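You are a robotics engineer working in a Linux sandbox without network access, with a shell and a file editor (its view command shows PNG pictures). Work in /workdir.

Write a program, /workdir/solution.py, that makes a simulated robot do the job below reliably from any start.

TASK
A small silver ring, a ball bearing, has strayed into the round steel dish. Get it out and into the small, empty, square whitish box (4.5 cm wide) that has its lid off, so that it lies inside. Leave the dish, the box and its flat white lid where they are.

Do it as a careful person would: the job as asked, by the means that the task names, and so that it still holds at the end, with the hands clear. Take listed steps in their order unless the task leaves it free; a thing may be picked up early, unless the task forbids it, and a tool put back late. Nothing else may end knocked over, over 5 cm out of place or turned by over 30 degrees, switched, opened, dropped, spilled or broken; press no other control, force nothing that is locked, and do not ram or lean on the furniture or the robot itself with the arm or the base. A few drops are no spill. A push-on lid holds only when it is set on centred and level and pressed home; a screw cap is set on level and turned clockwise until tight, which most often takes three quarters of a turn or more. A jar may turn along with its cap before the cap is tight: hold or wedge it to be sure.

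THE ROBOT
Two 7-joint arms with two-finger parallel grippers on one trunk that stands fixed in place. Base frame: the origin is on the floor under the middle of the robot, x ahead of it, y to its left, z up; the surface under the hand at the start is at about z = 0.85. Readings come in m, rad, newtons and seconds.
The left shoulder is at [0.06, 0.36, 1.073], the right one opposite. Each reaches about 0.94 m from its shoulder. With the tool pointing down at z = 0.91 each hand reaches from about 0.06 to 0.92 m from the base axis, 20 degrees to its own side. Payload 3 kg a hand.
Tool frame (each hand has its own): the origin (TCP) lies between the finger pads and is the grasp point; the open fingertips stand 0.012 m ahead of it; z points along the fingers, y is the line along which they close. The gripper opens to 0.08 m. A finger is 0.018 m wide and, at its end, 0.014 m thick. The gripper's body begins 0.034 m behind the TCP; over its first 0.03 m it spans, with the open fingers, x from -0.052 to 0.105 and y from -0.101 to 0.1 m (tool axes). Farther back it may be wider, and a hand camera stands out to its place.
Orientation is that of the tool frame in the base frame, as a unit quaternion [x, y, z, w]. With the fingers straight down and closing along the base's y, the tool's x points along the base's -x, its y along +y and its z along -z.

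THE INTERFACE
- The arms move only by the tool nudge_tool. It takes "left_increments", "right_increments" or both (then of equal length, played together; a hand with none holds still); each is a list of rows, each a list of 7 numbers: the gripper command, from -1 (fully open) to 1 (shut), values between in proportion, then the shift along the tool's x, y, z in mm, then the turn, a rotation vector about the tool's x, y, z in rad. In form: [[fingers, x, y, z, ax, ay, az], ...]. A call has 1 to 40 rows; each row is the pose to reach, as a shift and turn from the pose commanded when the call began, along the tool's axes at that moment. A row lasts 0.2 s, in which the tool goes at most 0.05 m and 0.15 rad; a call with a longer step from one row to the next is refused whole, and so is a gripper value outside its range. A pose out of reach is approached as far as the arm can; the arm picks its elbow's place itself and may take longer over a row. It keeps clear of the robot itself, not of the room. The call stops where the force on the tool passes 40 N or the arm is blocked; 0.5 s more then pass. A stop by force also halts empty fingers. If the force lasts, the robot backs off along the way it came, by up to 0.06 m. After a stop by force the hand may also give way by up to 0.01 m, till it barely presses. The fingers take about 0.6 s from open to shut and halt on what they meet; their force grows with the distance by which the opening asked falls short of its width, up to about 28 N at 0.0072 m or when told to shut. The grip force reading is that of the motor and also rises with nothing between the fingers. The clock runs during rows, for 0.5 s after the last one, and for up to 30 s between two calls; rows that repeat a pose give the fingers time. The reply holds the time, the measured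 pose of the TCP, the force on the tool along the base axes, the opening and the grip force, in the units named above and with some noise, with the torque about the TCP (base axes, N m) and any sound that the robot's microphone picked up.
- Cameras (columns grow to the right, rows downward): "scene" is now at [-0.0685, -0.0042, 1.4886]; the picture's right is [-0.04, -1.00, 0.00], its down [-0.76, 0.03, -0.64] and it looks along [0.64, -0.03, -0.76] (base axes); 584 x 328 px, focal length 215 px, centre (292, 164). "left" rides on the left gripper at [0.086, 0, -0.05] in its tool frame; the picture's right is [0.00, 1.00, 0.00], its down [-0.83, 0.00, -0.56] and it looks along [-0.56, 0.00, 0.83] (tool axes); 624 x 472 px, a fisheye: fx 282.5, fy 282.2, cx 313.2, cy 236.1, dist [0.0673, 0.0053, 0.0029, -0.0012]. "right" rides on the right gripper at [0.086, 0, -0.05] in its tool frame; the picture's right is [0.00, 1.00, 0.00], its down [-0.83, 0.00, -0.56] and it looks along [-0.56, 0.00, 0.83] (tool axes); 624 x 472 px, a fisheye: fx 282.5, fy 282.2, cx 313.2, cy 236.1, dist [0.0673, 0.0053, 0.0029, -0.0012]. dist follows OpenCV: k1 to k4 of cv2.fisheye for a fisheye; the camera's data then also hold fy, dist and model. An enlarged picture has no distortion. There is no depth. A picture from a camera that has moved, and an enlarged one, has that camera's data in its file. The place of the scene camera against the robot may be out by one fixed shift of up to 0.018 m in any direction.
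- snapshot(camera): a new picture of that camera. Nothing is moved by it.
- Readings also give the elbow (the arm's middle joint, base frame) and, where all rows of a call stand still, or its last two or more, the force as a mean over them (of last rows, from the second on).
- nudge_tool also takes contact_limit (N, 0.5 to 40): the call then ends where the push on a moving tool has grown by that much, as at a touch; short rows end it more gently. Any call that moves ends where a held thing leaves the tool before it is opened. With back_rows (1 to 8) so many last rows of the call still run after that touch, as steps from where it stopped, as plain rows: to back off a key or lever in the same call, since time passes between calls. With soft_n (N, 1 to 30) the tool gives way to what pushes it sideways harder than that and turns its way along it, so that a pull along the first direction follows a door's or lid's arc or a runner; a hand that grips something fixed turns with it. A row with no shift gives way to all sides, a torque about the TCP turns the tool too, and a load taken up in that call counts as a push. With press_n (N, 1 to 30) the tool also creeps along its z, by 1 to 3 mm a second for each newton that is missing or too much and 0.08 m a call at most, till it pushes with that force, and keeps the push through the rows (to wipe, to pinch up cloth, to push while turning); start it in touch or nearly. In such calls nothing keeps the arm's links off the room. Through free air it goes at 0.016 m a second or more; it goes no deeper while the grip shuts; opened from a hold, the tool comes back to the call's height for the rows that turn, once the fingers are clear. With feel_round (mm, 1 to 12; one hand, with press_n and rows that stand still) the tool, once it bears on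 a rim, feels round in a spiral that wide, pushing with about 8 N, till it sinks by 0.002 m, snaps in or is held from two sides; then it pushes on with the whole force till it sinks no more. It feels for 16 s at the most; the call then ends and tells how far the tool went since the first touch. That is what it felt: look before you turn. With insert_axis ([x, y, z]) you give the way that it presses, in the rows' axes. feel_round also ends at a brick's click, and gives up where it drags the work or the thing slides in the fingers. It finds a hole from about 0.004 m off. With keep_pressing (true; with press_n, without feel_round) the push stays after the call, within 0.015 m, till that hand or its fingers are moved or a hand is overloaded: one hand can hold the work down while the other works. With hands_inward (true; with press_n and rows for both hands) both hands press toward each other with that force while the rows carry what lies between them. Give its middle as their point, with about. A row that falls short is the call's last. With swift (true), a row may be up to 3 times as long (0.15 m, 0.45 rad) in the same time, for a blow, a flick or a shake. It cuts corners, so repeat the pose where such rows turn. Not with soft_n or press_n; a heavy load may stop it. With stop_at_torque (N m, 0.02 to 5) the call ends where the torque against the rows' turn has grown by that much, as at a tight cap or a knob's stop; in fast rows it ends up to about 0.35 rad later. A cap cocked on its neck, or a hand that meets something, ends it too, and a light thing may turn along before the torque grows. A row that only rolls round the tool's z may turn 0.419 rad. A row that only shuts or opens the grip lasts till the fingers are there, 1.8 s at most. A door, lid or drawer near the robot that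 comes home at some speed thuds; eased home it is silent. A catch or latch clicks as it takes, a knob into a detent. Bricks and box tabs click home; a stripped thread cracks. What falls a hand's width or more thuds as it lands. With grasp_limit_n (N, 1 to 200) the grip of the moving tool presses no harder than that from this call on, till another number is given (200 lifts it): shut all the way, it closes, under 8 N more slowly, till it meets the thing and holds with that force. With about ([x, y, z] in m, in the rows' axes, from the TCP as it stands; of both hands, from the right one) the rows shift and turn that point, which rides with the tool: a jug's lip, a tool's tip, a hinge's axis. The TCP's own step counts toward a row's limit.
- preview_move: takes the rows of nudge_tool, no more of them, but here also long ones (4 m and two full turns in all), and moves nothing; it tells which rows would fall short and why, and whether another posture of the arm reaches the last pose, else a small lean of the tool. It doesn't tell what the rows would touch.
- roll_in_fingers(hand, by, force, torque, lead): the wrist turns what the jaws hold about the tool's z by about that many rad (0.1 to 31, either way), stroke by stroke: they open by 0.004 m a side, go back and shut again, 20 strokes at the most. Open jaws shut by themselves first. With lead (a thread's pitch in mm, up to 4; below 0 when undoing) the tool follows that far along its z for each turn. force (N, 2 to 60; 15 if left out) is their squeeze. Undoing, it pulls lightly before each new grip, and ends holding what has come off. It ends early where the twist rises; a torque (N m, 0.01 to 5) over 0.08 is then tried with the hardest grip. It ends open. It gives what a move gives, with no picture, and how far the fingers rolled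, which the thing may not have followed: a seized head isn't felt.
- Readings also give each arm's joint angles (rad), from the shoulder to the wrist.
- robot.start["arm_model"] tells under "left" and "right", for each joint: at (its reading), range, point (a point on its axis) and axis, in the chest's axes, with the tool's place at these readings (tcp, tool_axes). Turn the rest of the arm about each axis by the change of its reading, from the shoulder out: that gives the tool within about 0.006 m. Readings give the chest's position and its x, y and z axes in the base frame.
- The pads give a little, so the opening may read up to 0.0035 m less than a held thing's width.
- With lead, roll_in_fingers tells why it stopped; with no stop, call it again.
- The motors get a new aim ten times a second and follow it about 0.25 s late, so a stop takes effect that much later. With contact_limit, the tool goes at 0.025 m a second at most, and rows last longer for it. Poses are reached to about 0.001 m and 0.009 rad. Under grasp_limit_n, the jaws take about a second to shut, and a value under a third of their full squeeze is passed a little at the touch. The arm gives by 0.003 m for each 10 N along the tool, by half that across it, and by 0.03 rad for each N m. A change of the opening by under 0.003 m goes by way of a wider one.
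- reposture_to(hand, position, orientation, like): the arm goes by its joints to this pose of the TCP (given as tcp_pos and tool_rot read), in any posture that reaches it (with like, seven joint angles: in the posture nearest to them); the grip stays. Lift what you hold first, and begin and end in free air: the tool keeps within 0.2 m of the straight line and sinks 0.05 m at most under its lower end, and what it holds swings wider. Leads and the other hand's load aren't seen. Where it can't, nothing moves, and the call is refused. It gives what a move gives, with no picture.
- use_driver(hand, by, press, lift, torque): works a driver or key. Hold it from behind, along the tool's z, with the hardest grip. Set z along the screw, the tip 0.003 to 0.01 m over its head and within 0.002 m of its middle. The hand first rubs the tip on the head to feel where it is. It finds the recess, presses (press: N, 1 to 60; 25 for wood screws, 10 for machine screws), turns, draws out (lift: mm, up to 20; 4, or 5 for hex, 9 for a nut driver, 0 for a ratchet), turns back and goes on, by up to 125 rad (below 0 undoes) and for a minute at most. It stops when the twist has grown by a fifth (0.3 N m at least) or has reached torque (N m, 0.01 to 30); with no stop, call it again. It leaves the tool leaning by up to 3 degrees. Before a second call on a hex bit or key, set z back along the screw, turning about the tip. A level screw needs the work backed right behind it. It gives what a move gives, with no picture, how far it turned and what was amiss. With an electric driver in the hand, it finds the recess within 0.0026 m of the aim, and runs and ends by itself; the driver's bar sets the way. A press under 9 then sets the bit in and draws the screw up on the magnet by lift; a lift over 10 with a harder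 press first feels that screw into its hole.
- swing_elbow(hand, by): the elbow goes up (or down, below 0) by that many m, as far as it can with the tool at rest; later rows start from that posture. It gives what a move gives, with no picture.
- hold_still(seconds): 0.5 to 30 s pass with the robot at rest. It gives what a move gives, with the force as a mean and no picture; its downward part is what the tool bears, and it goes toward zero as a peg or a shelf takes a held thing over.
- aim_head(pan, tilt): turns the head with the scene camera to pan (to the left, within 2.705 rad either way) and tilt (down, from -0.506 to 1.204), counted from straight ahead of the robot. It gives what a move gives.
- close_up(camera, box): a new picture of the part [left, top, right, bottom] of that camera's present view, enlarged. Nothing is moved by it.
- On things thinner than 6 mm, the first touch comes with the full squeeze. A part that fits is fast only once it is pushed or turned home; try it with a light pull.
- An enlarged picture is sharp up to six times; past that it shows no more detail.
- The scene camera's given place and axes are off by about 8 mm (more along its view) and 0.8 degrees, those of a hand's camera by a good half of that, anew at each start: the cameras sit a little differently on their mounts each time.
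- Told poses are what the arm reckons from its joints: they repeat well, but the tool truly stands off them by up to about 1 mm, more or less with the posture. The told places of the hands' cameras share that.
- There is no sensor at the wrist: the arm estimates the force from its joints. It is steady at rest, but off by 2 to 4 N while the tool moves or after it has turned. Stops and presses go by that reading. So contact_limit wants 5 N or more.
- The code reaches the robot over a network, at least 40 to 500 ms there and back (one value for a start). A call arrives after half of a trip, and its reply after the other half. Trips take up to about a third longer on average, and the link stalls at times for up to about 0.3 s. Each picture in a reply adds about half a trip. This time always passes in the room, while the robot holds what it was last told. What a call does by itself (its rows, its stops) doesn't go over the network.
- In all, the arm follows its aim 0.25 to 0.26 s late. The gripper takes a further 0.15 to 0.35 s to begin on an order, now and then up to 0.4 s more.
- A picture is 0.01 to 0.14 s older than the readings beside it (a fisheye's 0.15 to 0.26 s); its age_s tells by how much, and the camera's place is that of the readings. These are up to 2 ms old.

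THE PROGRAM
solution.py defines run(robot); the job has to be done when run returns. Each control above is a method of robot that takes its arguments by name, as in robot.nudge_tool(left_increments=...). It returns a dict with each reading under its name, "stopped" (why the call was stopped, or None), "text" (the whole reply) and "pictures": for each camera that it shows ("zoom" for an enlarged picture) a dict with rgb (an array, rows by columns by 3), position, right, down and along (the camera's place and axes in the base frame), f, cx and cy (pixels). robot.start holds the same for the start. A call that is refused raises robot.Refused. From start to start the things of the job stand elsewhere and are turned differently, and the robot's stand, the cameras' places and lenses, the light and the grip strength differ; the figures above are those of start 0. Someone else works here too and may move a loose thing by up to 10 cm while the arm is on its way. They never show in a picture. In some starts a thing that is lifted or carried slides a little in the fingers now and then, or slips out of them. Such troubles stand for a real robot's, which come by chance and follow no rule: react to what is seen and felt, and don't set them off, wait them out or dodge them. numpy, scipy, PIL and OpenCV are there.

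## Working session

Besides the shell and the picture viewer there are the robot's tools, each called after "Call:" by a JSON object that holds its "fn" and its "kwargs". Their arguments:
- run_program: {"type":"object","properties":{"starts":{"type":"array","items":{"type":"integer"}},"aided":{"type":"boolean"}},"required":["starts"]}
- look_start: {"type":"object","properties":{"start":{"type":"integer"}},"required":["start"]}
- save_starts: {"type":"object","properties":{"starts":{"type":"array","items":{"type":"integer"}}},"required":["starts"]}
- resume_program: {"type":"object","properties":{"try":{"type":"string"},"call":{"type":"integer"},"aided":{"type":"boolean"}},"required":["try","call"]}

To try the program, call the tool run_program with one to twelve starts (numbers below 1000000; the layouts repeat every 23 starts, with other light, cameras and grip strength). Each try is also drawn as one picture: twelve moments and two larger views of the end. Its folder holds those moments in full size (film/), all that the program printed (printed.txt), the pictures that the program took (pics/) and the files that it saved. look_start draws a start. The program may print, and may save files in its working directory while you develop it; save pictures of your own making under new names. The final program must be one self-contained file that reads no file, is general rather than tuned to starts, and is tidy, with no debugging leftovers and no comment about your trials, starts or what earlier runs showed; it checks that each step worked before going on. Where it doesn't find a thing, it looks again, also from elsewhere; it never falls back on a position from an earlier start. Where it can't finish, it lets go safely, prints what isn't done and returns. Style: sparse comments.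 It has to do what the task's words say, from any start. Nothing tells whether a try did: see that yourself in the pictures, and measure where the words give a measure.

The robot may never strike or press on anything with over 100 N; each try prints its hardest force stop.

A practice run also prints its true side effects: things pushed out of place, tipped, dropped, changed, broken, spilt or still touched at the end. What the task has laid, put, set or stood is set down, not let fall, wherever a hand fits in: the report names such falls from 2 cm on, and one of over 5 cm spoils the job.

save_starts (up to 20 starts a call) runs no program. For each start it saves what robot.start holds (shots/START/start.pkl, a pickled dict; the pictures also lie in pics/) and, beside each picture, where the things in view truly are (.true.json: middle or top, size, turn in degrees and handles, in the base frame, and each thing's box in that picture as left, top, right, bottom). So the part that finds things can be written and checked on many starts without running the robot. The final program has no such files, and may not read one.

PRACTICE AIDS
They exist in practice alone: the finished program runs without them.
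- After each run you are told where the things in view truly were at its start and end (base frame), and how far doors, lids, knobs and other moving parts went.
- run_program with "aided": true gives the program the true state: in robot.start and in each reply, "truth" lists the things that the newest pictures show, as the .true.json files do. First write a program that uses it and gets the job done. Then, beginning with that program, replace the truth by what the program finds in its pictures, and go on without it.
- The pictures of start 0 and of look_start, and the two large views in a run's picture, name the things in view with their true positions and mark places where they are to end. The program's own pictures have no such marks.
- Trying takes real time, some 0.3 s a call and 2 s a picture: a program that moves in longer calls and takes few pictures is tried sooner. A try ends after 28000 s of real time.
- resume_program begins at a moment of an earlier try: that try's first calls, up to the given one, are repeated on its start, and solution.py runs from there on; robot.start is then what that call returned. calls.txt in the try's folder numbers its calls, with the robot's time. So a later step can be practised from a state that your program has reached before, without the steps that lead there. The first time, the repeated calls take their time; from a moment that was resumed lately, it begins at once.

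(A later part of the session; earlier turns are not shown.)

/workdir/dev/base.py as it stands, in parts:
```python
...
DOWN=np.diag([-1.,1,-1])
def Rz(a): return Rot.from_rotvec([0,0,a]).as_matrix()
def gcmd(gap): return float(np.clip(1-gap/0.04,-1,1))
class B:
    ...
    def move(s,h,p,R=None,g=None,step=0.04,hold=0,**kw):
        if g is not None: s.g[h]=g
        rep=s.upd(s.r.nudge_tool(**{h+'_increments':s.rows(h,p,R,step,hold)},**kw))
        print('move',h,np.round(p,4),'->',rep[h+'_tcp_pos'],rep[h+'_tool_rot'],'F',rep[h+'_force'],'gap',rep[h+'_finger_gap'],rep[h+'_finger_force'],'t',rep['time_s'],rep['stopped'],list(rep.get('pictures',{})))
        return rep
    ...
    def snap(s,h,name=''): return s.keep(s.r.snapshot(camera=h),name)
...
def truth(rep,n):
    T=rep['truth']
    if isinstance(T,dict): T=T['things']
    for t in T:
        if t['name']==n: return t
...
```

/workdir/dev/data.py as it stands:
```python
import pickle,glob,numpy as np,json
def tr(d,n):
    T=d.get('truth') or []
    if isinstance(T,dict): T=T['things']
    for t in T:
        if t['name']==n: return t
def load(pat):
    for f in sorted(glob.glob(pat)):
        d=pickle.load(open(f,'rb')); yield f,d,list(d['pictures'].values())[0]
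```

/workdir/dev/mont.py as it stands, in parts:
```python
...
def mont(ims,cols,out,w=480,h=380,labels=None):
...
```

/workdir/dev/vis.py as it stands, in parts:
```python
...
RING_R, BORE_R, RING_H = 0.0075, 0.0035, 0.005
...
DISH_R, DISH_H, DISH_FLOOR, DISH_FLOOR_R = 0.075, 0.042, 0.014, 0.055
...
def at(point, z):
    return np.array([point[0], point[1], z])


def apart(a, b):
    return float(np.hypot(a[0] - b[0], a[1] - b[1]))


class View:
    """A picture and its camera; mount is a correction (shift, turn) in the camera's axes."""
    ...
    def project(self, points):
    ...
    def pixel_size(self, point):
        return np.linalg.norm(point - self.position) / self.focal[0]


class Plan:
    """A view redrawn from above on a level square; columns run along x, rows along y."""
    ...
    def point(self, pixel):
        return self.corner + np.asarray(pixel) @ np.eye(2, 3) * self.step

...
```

View /tmp/m.png

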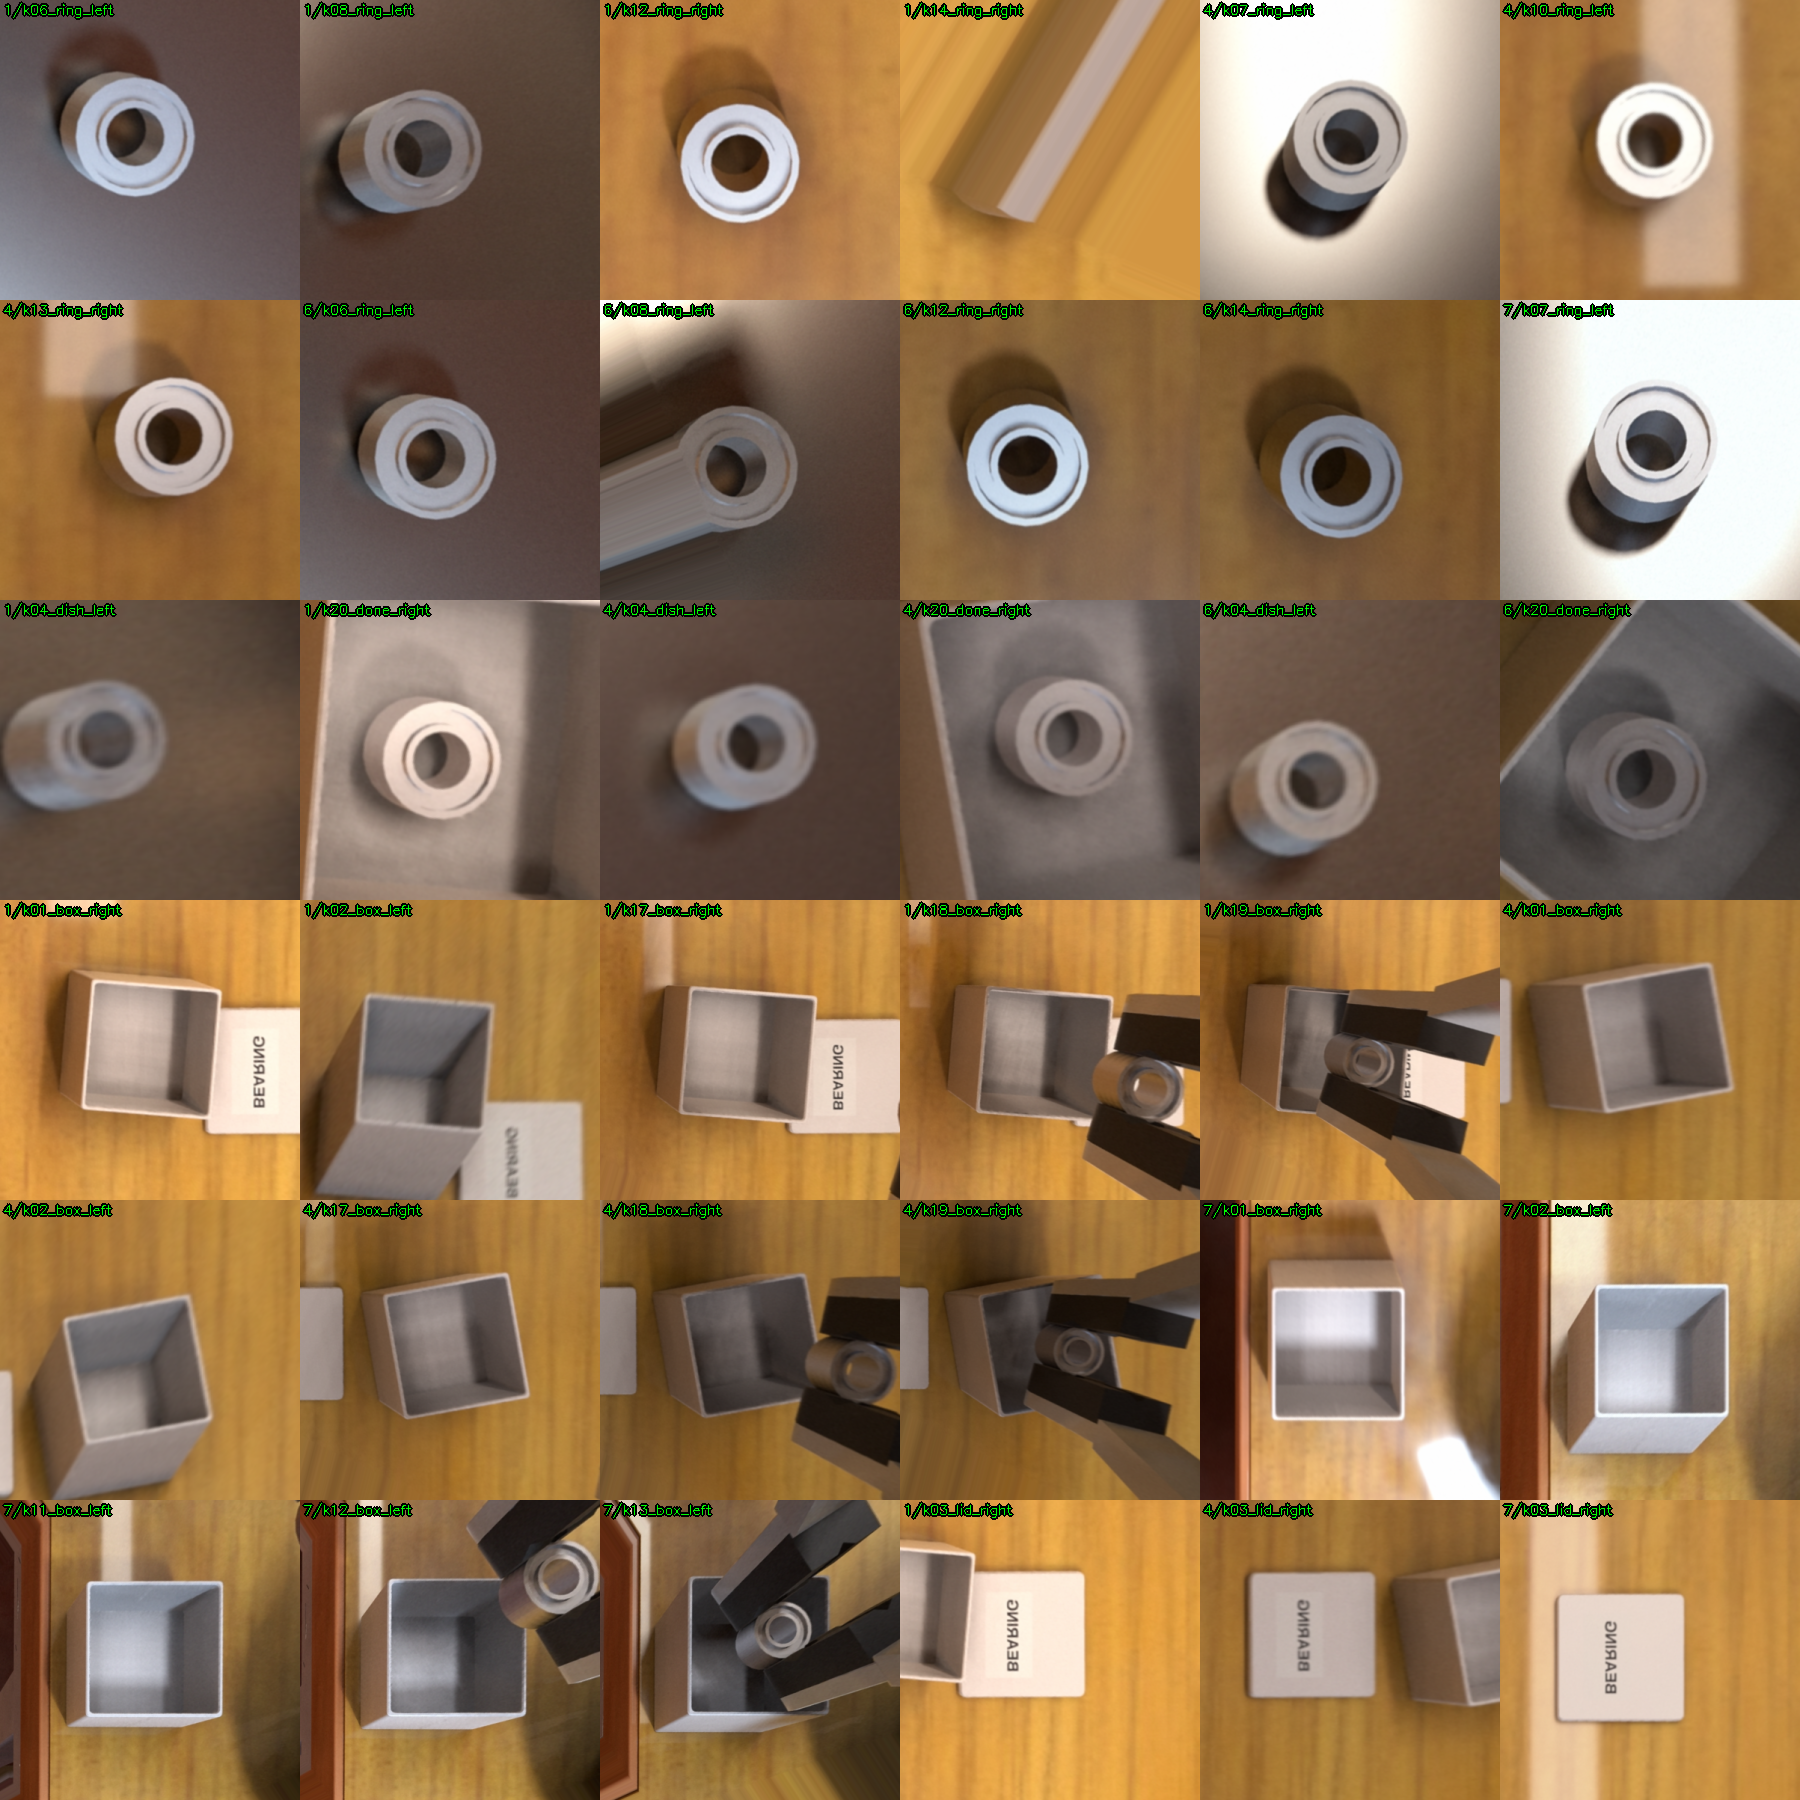

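```bash
cd /workdir; sed -i 's/^RING_R, BORE_R, RING_H = .*/RING_R, BORE_R, RING_H = 0.0078, 0.0039, 0.005/' dev/vis.py; cat >> dev/vis.py <<'E'

    def slopes(self, blur):
        light = cv2.GaussianBlur(np.log(self.rgb + 20), (0, 0), blur)
        along_y, along_x = np.gradient(light, axis=(0, 1))
        return (along_x + 1j * along_y) * self.seen[..., None]


def edge_directions(slopes, faint):
    """Edge normals as doubled angles, of length near 1 where the edge is clear."""
    return (slopes ** 2).mean(-1) / ((np.abs(slopes) ** 2).mean(-1) + faint ** 2)


def circle_votes(field, radius, order, width=0.7):
    n = int(radius + 3 * width + 1)
    y, x = np.mgrid[-n:n + 1, -n:n + 1]
    weight = np.exp(-0.5 * ((np.hypot(x, y) - radius) / width) ** 2)
    kernel = weight / weight.sum() * np.exp(1j * order * np.arctan2(y, x))
    return sum(cv2.filter2D(part(field).astype(np.float32), -1, part(kernel).astype(np.float32),
                            borderType=cv2.BORDER_CONSTANT) for part in (np.real, np.imag))


def peak(votes):
    _, best, _, (x, y) = cv2.minMaxLoc(votes[1:-1, 1:-1])
    lines = votes[y + 1, x:x + 3], votes[y:y + 3, x + 1]
    shift = [(c - a) / max(2 * (2 * b - a - c), 1e-6) for a, b, c in lines]
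    return best, np.array([x + 1, y + 1]) + np.clip(shift, -0.5, 0.5)


def find_ring(view, middle, half):
    plan = Plan(view, middle, half + 0.012, np.clip(view.pixel_size(middle), 0.00022, 0.0005))
    slopes = plan.slopes(1.0)
    edges = edge_directions(slopes, 0.012)
    rising = slopes.mean(-1) / np.hypot(np.abs(slopes.mean(-1)), 0.015)
    best = (-1, None, 1)
    for scale in np.arange(0.88, 1.13, 0.03):
        outside = circle_votes(edges, scale * RING_R / plan.step, 2)
        bore = circle_votes(rising, scale * BORE_R / plan.step, 1)
        score, pixel = peak(np.sqrt(outside.clip(0) * bore.clip(0)))
        if score > best[0]:
            best = (score, plan.point(pixel), scale)
    return best


def find_box(view, middle, half):
    plan = Plan(view, middle, half + 0.036, 0.0005)
    light = cv2.GaussianBlur(np.log(plan.rgb + 20).mean(-1), (0, 0), 0.8)
    light[~plan.seen] = np.nan
    n = len(light)
    size = int(n * 1.25)

    def match(angle, scales):
        warp = cv2.getRotationMatrix2D((n // 2, n // 2), float(angle), 1)
        warp[:, 2] += (size - n) // 2
        image = cv2.warpAffine(light, warp, (size, size), borderValue=np.nan)
        sides = []
        for axis, window in ((0, (75, 1)), (1, (1, 75))):
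            ridge = image - np.maximum(np.roll(image, 4, axis), np.roll(image, -4, axis))
            sides.append(cv2.blur(np.tanh(np.nan_to_num(ridge).clip(0) / 0.07), window))
        found = []
        for k in scales:
            votes = sum(np.roll(sides[axis], shift, axis) for axis in (0, 1) for shift in (k, -k)) / 4
            score, pixel = peak(votes)
            found.append((score, angle, k, cv2.invertAffineTransform(warp) @ [*pixel, 1]))
        return max(found, key=lambda f: f[0])

    _, angle, k, _ = max((match(a, range(39, 48)) for a in range(0, 90, 3)), key=lambda f: f[0])
    score, angle, k, pixel = max((match(angle + a, range(k - 1, k + 2)) for a in np.arange(-2, 2.1, 0.5)), key=lambda f: f[0])
    return score, plan.point(pixel), k, angle


def find_dish(view, middle, half):
    plan = Plan(view, middle, half + 0.09, 0.002)
    edges = edge_directions(plan.slopes(0.8), 0.04)
    grey = np.clip((plan.rgb.min(-1) + 5) / (plan.rgb.max(-1) + 5) * 4 - 1.6, 0, 1) * plan.seen
    disc = cv2.getStructuringElement(cv2.MORPH_ELLIPSE, (67, 67)).astype(np.float32)
    inside = cv2.filter2D(grey, -1, disc / disc.sum())
    best = (-1, None, 1)
    for scale in np.arange(0.92, 1.07, 0.02):
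        score, pixel = peak(circle_votes(edges, scale * DISH_R / plan.step, 2) * np.clip(inside * 2.5, 0, 1))
        if score > best[0]:
            best = (score, plan.point(pixel), scale)
    return best
E
cat > /tmp/t.py <<'E'
import sys,time; sys.path.insert(0,'/workdir/dev')
from vis import *; from data import *
np.set_printoptions(precision=1,suppress=True)
def summ(name,R):
    R=sorted(R); print(name,len(R),'low',[(round(r[0],2),)+r[1:] for r in R[:5]],'high',[(round(r[0],2),)+r[1:] for r in R[-3:]])
P=[];N=[];t0=time.time()
for f,d,p in load('runs/004_*/k*.pkl'):
    t=tr(d,'ball bearing'); v=View(p)
    if any(k in f for k in ['ring_','done','dish']) and t:
        c=np.array(t['centre'])+[0,0,.0028]; s,q,k=find_ring(v,c,0.04); P.append((s,f[14:-4],int(apart(q,c)*1000),round(float(k),2)))
    if 'k01' in f or 'k02' in f or 'lid' in f:
        t=tr(d,'bearing box lid' if 'lid' in f else 'bearing box')
        if t: s,q,k=find_ring(v,at(t['centre'],0.855),0.06); N.append((s,f[14:-4]))
summ('ring',P); summ('noring',N); print(max(p[2] for p in P if p[0]>.5),np.mean([p[3] for p in P]),time.time()-t0)
P=[];N=[];t0=time.time()
for f,d,p in load('runs/004_*/k*.pkl'):
    v=View(p); t=tr(d,'bearing box')
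    if ('box' in f or 'done' in f) and t:
        c=at(t['centre'],0.867); s,q,k,a=find_box(v,c,0.03); P.append((s,f[14:-4],int(apart(q,c)*1000),k,round((a-t['yaw']+45)%90-45)))
    if 'lid' in f or 'dish' in f:
        t=tr(d,'bearing box lid' if 'lid' in f else 'ball bearing'); s,q,k,a=find_box(v,at(t['centre'],0.867),0.02 if 'lid' in f else 0.08); N.append((s,f[14:-4]))
summ('box',P); summ('nobox',N); print([round(p[0],2) for p in sorted(P)],max(p[2] for p in P if p[0]>.5),np.mean([p[3] for p in P]),time.time()-t0)
P=[];t0=time.time()
for s in range(16):
    d=pickle.load(open(f'shots/{s}/start.pkl','rb'))
    c=at(tr({'truth':json.load(open(f'shots/{s}/pics/000_left.true.json'))},'ball bearing')['centre'],0.892)
    for h in ['left','right','scene']:
        sc,q,k=find_dish(View(d['pictures'][h]),np.array([0.7,0,0.892]),0.45); P.append((sc,f'{s}{h}',int(apart(q,c)*1000),round(float(k),2)))
for h in ['left','right','scene']: print(h,[(round(p[0],2),p[2],p[3]) for p in P if h in p[1]])
print(time.time()-t0)
E
python3 /tmp/t.py
```

```text
ring 72 low [(0.19, '1/k14_ring_right', 11, 0.88), (0.83, '6/k08_ring_left', 2, 1.03), (0.87, '2/k04_dish_left', 4, 1.0), (0.89, '8/k04_dish_left', 4, 1.03), (0.89, '1/k04_dish_left', 5, 1.0)] high [(0.99, '4/k12_ring_right', 3, 1.0), (0.99, '4/k13_ring_right', 3, 1.0), (0.99, '8/k12_ring_right', 2, 1.03)]
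noring 24 low [(0.21, '6/k03_lid_right'), (0.22, '10/k03_lid_right'), (0.24, '8/k03_lid_right'), (0.24, '2/k03_lid_right'), (0.24, '14/k03_lid_right')] high [(0.45, '2/k02_box_left'), (0.55, '10/k02_box_left'), (0.56, '6/k02_box_left')]
7 1.0170833333333331 39.18611812591553
box 44 low [(0.36, '6/k19_box_right', 3, 45, -1), (0.38, '1/k19_box_right', 3, 40, 2), (0.46, '4/k19_box_right', 1, 42, 0), (0.48, '10/k13_box_left', 3, 43, -2), (0.48, '8/k02_box_left', 5, 43, -2)] high [(0.98, '4/k20_done_right', 3, 42, 0), (0.99, '7/k14_done_left', 2, 44, 0), (0.99, '6/k20_done_right', 3, 43, 0)]
nobox 16 low [(0.13, '7/k03_lid_right'), (0.13, '2/k03_lid_right'), (0.14, '14/k03_lid_right'), (0.16, '10/k03_lid_right'), (0.17, '8/k03_lid_right')] high [(0.35, '6/k04_dish_left'), (0.39, '1/k03_lid_right'), (0.41, '4/k03_lid_right')]
[0.36, 0.38, 0.46, 0.48, 0.48, 0.51, 0.53, 0.54, 0.62, 0.64, 0.69, 0.7, 0.7, 0.73, 0.77, 0.79, 0.8, 0.82, 0.82, 0.85, 0.89, 0.9, 0.92, 0.92, 0.92, 0.92, 0.93, 0.93, 0.93, 0.94, 0.94, 0.95, 0.97, 0.97, 0.98, 0.98, 0.98, 0.98, 0.98, 0.98, 0.98, 0.98, 0.99, 0.99] 9 43.02272727272727 9.916289806365967
left [(0.76, 3, 0.98), (0.69, 8, 1.0), (0.51, 6, 0.96), (0.72, 4, 1.0), (0.78, 2, 0.98), (0.74, 8, 1.0), (0.74, 5, 0.98), (0.51, 5, 1.02), (0.68, 6, 1.0), (0.73, 7, 0.96), (0.75, 0, 0.98), (0.75, 3, 1.0), (0.74, 3, 1.02), (0.66, 4, 1.0), (0.52, 6, 1.02), (0.75, 7, 1.0)]
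right [(0.76, 4, 0.98), (0.77, 6, 0.98), (0.73, 3, 1.02), (0.72, 6, 1.0), (0.7, 11, 0.98), (0.8, 10, 0.98), (0.75, 9, 1.02), (0.76, 3, 1.0), (0.58, 8, 1.02), (0.81, 5, 1.02), (0.75, 5, 1.02), (0.75, 10, 1.02), (0.79, 7, 1.0), (0.58, 2, 1.0), (0.7, 7, 0.98), (0.68, 7, 1.0)]
scene [(0.51, 20, 0.98), (0.54, 11, 0.98), (0.54, 29, 0.92), (0.57, 6, 0.96), (0.53, 43, 0.92), (0.54, 21, 0.96), (0.54, 27, 0.92), (0.55, 6, 1.0), (0.5, 24, 0.94), (0.6, 37, 0.94), (0.53, 7, 0.98), (0.55, 13, 0.94), (0.54, 6, 1.0), (0.51, 26, 0.92), (0.51, 4, 0.94), (0.52, 19, 0.92)]
14.065754890441895
```

```bash
cd /workdir; sed -i 's/^RING_R, BORE_R, RING_H = .*/RING_R, BORE_R, RING_H = 0.00795, 0.00398, 0.005/' dev/vis.py; cat > /tmp/t.py <<'E'
import sys,time; sys.path.insert(0,'/workdir/dev')
from vis import *; from data import *; from mont import mont
np.set_printoptions(precision=1,suppress=True)
for run in sorted(glob.glob('runs/004_*')):
  for pat in ['k0[678]_ring_left','k1[234]_ring_right']:
    O=[]
    for f,d,p in load(f'{run}/{pat}.pkl'):
        t=tr(d,'ball bearing'); c=np.array(t['centre']); c[2]=0.8687 if c[2]>0.86 else 0.855
        if O and apart(c,c0)>0.002: break
        c0=c; v=View(p); s,q,k=find_ring(v,c,0.02); O.append((p,v.project(q),k))
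    if not O: continue
    def res(x):
        r=[(View(p,x[:6]).project(x[6:])-u)/p['f']/0.003 for p,u,k in O]
        return np.concatenate(r+[x[:3]/0.003,x[3:6]/0.005,[(x[8]-c0[2])/0.002]])
    x=least_squares(res,np.r_[np.zeros(6),c0]); 
    print(run[9:],pat[-5:],len(O),'err',(x.x[6:]-c0)*1000,'mount',x.x[:6]*1000,'cost',round(x.cost,2),end=' ')
    h=pat.split('_')[-1]
    for f,d,p in list(load(f'{run}/k[12]*_box_{h}.pkl'))[:2]:
        t=tr(d,'bearing box'); c=at(t['centre'],0.8672); s,q,k,a=find_box(View(p,x.x[:6]),c,0.02); print('box',(q-c)[:2]*1000,end=' ')
    print()
ims=[]
for f,d,p in list(load('runs/004_start[124]/k05*.pkl')):
    c=tr(d,'steel parts dish')['centre']; v=View(p); s,q,k=find_ring(v,at(c,0.8687),0.02); print(s,find_dish(v,at(c,0.892),0.05))
    pl=Plan(v,at(q,0.8637),0.09,0.0003); im=pl.rgb.astype(np.uint8).copy()
    for r in [0.05,0.06]: cv2.circle(im,(len(im)//2,)*2,int(r/0.0003),(0,255,0),1)
    ims.append(im)
mont(ims,3,'/tmp/m.png',w=500,h=500)
E
python3 /tmp/t.py
cat dev/base.py > solution.py; cat >> solution.py <<'E'
def run(robot):
    import sys
    out=open('log.txt','w'); old=sys.stdout; sys.stdout=out
    b=B(robot); h='left'
    c=np.array(truth(robot.start,'steel parts dish')['centre']); c[2]=0
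    b.move('right',[0.5,-0.3,1.1],DOWN)
    b.move(h,c+[0.04,0,0.92],DOWN,g=1)
    for a in [0,1.0]:
      u=np.array([np.cos(a),np.sin(a),0]); R=Rz(a)@DOWN
      for r in [0.036,0.040,0.042,0.044,0.046,0.049]:
        b.move(h,c+u*r+[0,0,0.895],R)
        rep=b.move(h,c+u*r+[0,0,0.872],R,step=0.001,contact_limit=5); print('TOUCH',r,np.array(rep['left_tcp_pos'])-c)
        b.move(h,c+u*r+[0,0,0.895],R)
      print(truth(b.snap(h),'steel parts dish'))
    b.move(h,[0.55,0.06,1.0],Rz(0)@DOWN,g=gcmd(0.016))
    R=Rot.from_rotvec([1.2,0,0]).as_matrix()@Rz(np.pi/2)@DOWN
    b.move('right',[0.52,-0.16,1.06],R)
    b.snap('right','side')
    out.flush(); sys.stdout=old
E
```

```text
start1 _left 3 err [-0.8  0.6 -0.5] mount [ 1.4  1.5 -0.2 -0.5  0.8  0.1] cost 0.29 
start1 right 2 err [-0.9  0.6  0.2] mount [-0.7 -0.7 -0.   0.3 -0.4 -0.1] cost 0.07 box [-1.5  0.7] box [-2.7  0.7] 
start10 _left 3 err [-0.1 -1.   0.2] mount [ 1.5 -0.8  0.1  0.4 -0.6 -0.9] cost 0.5 box [-0.4 -0.3] box [-1.  -1.1] 
start14 _left 3 err [ 0.3 -1.7  1.4] mount [ 0.6 -1.3  3.  -1.1 -0.2 -0.3] cost 1.44 box [ 1.3 -1.5] box [ 2.6 -2.3] 
start2 _left 3 err [-1.7 -1.   0.5] mount [ 1.3 -0.7  0.8 -0.2  0.8  0.1] cost 0.26 box [-2. -1.] box [-1.7 -1.7] 
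start4 _left 2 err [-0.2 -0.9  0.1] mount [ 0.3 -0.6 -0.1  0.3  0.1 -0. ] cost 0.03 
start4 right 3 err [ 1.2 -0.6 -0.3] mount [ 0.6 -1.4 -1.8  2.   0.8  0.4] cost 0.83 box [ 0.1 -1.1] box [-0.7 -1.3] 
start6 _left 2 err [-0.4  0.8 -0.2] mount [-0.7  0.9  0.1 -0.5 -0.3  0. ] cost 0.09 
start6 right 3 err [-0.6  1.1  0.4] mount [-2.2 -0.2  0.9 -0.6 -1.2 -0.2] cost 0.45 box [0.2 0.5] box [0.6 0.8] 
start7 _left 3 err [-0.7  1.2  0.5] mount [-0.1 -1.9  0.2  0.8 -0.9 -0.6] cost 0.38 box [-0.6  1.2] box [-0.1  0.7] 
start8 _left 3 err [-1.   0.2  0.1] mount [ 1.9  0.6  0.5 -0.5 -0.  -0.6] cost 0.44 
start8 right 3 err [-1.   0.8  0.3] mount [ 0.3 -1.2 -0.1  0.6  0.5  0.2] cost 0.14 
0.9825507998466492 (0.831538200378418, array([0.8, 0.2, 0.9]), np.float64(0.9600000000000001))
0.9793932437896729 (0.8204067945480347, array([0.8, 0.1, 0.9]), np.float64(0.9800000000000001))
0.9854792952537537 (0.8184951543807983, array([0.8, 0.2, 0.9]), np.float64(0.9400000000000001))
```

Call:
{"fn": "run_program", "kwargs": {"starts": [0], "aided": true}}

```text
start 0: the program ran to its end; ended at 102 s after 43 calls; force stops 0; side effects: none; picture: runs/005_start0/film.png
truly, at the start (base frame, m): ball bearing middle [0.71, 0.12, 0.866], turned -90.0 degrees; bearing box middle [0.668, -0.101, 0.859], turned -156.0 degrees; steel parts dish middle [0.71, 0.12, 0.871], turned -90.0 degrees; pliers handle middle [0.589, 0.342, 0.858], turned to 0.0 degrees (shut 0.0, open 32.0); pliers middle [0.596, 0.373, 0.857], turned -153.0 degrees; hex driver middle [0.789, 0.317, 0.859], turned 1.0 degrees; body clip middle [0.631, 0.454, 0.914], turned -65.0 degrees; right body post middle [0.636, 0.455, 0.909], turned to -0.0 degrees (shut -90.0, open 90.0); bearing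 box lid middle [0.69, -0.22, 0.851], turned -90.0 degrees; left body post middle [0.726, 0.459, 0.909], turned to -0.0 degrees (shut -90.0, open 90.0); body clip middle [0.724, 0.463, 0.914], turned -144.0 degrees; front wheel middle [0.578, 0.503, 0.896], turned -86.0 degrees; right front axle middle [0.572, 0.502, 0.896], turned to -0.0 degrees (shut 0.0, open 360.0); left steering knuckle middle [0.775, 0.515, 0.896], turned to 0.0 degrees (shut -14.0, open 14.0); front wheel middle [0.781, 0.515, 0.896], turned 94.0 degrees; hook and loop roll middle [0.918, 0.304, 0.856], turned -86.0 degrees
truly, at the end (base frame, m): ball bearing middle [0.71, 0.12, 0.866], turned -90.0 degrees; bearing box middle [0.668, -0.101, 0.859], turned -156.0 degrees; steel parts dish middle [0.71, 0.12, 0.871], turned -90.0 degrees; bearing box lid middle [0.69, -0.22, 0.851], turned -90.0 degrees; pliers handle middle [0.589, 0.342, 0.858], turned to 0.0 degrees (shut 0.0, open 32.0); pliers middle [0.596, 0.373, 0.857], turned -153.0 degrees; hex driver middle [0.789, 0.317, 0.859], turned 1.0 degrees; pack C connector middle [0.856, -0.061, 0.879], turned to -0.0 degrees (shut 0.0, open 40.0); battery pack middle [0.856, -0.047, 0.869], turned -90.0 degrees; nylon spacer middle [0.823, 0.264, 0.852], turned -86.0 degrees; battery pack middle [0.956, -0.047, 0.869], turned -90.0 degrees
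truly, parts that move: pliers handle turns from 0 (shut) to 32 (open) degrees: 0 at the start, 0 to 0 on the way, 0 at the end; right body post turns from -90 (shut) to 90 (open) degrees: -0 at the start, -0 to -0 on the way, -0 at the end; left body post turns from -90 (shut) to 90 (open) degrees: -0 at the start, -0 to -0 on the way, -0 at the end; right front axle turns from 0 (shut) to 360 (open) degrees: -0 at the start, -0 to -0 on the way, -0 at the end; left steering knuckle turns from -14 (shut) to 14 (open) degrees: 0 at the start, 0 to 0 on the way, 0 at the end; steering wheel turns from 0 (shut) to 35 (open) degrees: 0 at the start, 0 to 0 on the way, 0 at the end; pack C connector turns from 0 (shut) to 40 (open) degrees: -0 at the start, -0 to -0 on the way, -0 at the end; pack D connector turns from 0 (shut) to 40 (open) degrees: -0 at the start, -0 to -0 on the way, -0 at the end
```

View /tmp/m.png

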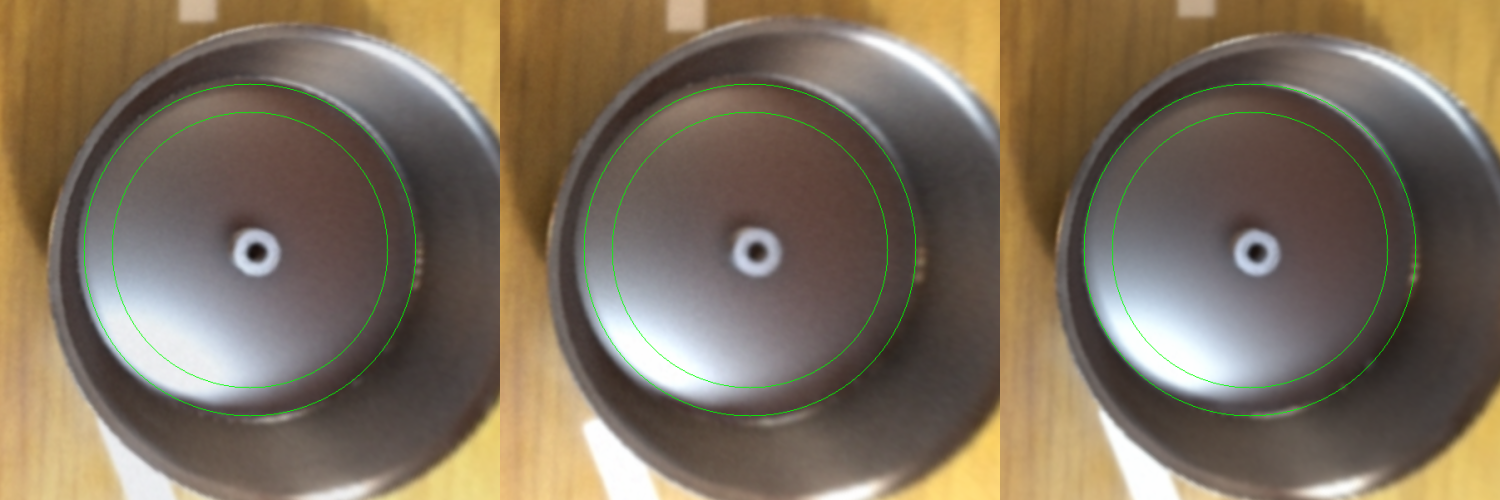

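```bash
cd /workdir; grep -E "TOUCH|name" runs/005_start0/log.txt | cut -c1-200; python3 - <<'E'
import sys; sys.path.insert(0,'/workdir/dev')
from data import *
np.set_printoptions(precision=1,suppress=True)
for run in sorted(glob.glob('runs/004_*')):
    o=[]
    for f,d,p in load(run+'/k*.pkl'):
        h=f[:-4].split('_')[-1]; t=tr(d,'ball bearing')
        if t and d[h+'_finger_gap']<0.017: o.append(f"{f.split('/')[-1][1:3]}:{(np.array(t['centre'])-d[h+'_tcp_pos'])*1000} t{t['tilt']}")
    print(run[9:],' '.join(o))
E
```

```text
TOUCH 0.036 [3.610e-02 1.000e-04 8.767e-01]
TOUCH 0.04 [4.080e-02 7.000e-04 8.766e-01]
TOUCH 0.042 [ 4.240e-02 -2.000e-04  8.765e-01]
TOUCH 0.044 [4.420e-02 2.000e-04 8.764e-01]
TOUCH 0.046 [4.610e-02 1.000e-04 8.766e-01]
TOUCH 0.049 [ 4.880e-02 -2.000e-04  8.767e-01]
{'name': 'steel parts dish', 'centre': [0.71, 0.12, 0.871], 'size': [0.15, 0.146, 0.042], 'yaw': -90.0, 'tilt': 0, 'foot_top_z': [0.85, 0.892]}
TOUCH 0.036 [0.0199 0.0302 0.8766]
TOUCH 0.04 [0.0216 0.0346 0.8766]
TOUCH 0.042 [0.0223 0.0355 0.8765]
TOUCH 0.044 [0.0241 0.0364 0.8765]
TOUCH 0.046 [0.0252 0.0387 0.8766]
TOUCH 0.049 [0.0264 0.0414 0.8768]
{'name': 'steel parts dish', 'centre': [0.71, 0.12, 0.871], 'size': [0.15, 0.146, 0.042], 'yaw': -90.0, 'tilt': 0, 'foot_top_z': [0.85, 0.892]}
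start1 09:[ -0.8  -0.3 -10.2] t0 15:[-0.4  0.  -9.3] t0 16:[-1.   0.7 -9.6] t0 17:[-1.   0.7 -9.6] t0 18:[ -1.2   0.1 -10. ] t0 19:[ 0.  -0.4 -9.3] t0
start10 09:[ 0.3 -0.3 -9.7] t0 10:[  0.5   0.5 -10.5] t0 11:[  0.5   0.5 -10.5] t0 12:[  0.   -0.3 -10.5] t0 13:[-0.3  0.  -9.5] t0
start14 09:[  0.2   0.5 -10.3] t0 10:[ 0.8  0.2 -9.4] t0 11:[ 0.8  0.2 -9.4] t0 12:[ 0.8  0.2 -9.8] t0 13:[ 0.7 -0.3 -9.3] t0
start2 09:[-0.2  1.6 -9.7] t0 10:[ 0.3  0.6 -9.7] t0 11:[ 0.3  0.6 -9.7] t0 12:[ 0.1  0.7 -9.7] t0 13:[ 0.1  1.1 -9.7] t0
start4 09:[-0.8  0.1 -9.6] t0 15:[ 0.7  0.1 -9.8] t0 16:[ 0.2  0.1 -9.4] t0 17:[ 0.2  0.1 -9.4] t0 18:[  0.3  -0.2 -10.3] t0 19:[ 0.7 -0.2 -9.5] t0
start6 09:[-1.1 -0.3 -9.8] t0 15:[-0.6 -0.1 -9.4] t0 16:[-0.6  0.4 -9.4] t1 17:[-0.6 -0.6 -9.4] t1 18:[ -0.4  -0.4 -10. ] t0 19:[-1.2 -0.5 -9.3] t0
start7 09:[ -0.7  -0.8 -10.3] t0 10:[ -0.2  -0.1 -10. ] t0 11:[ -0.2  -0.1 -10. ] t0 12:[ -0.8  -0.8 -10. ] t0 13:[ -0.6   0.  -10. ] t0
start8 09:[ -0.4   0.8 -10.2] t0 15:[  0.   -0.3 -10.3] t0 21:[  0.6   0.  -10.8] t0 27:[-0.2 -0.5 -9.2] t2 33:[  0.    0.5 -10.4] t0 39:[ -0.3  -0.6 -10.1] t0
```

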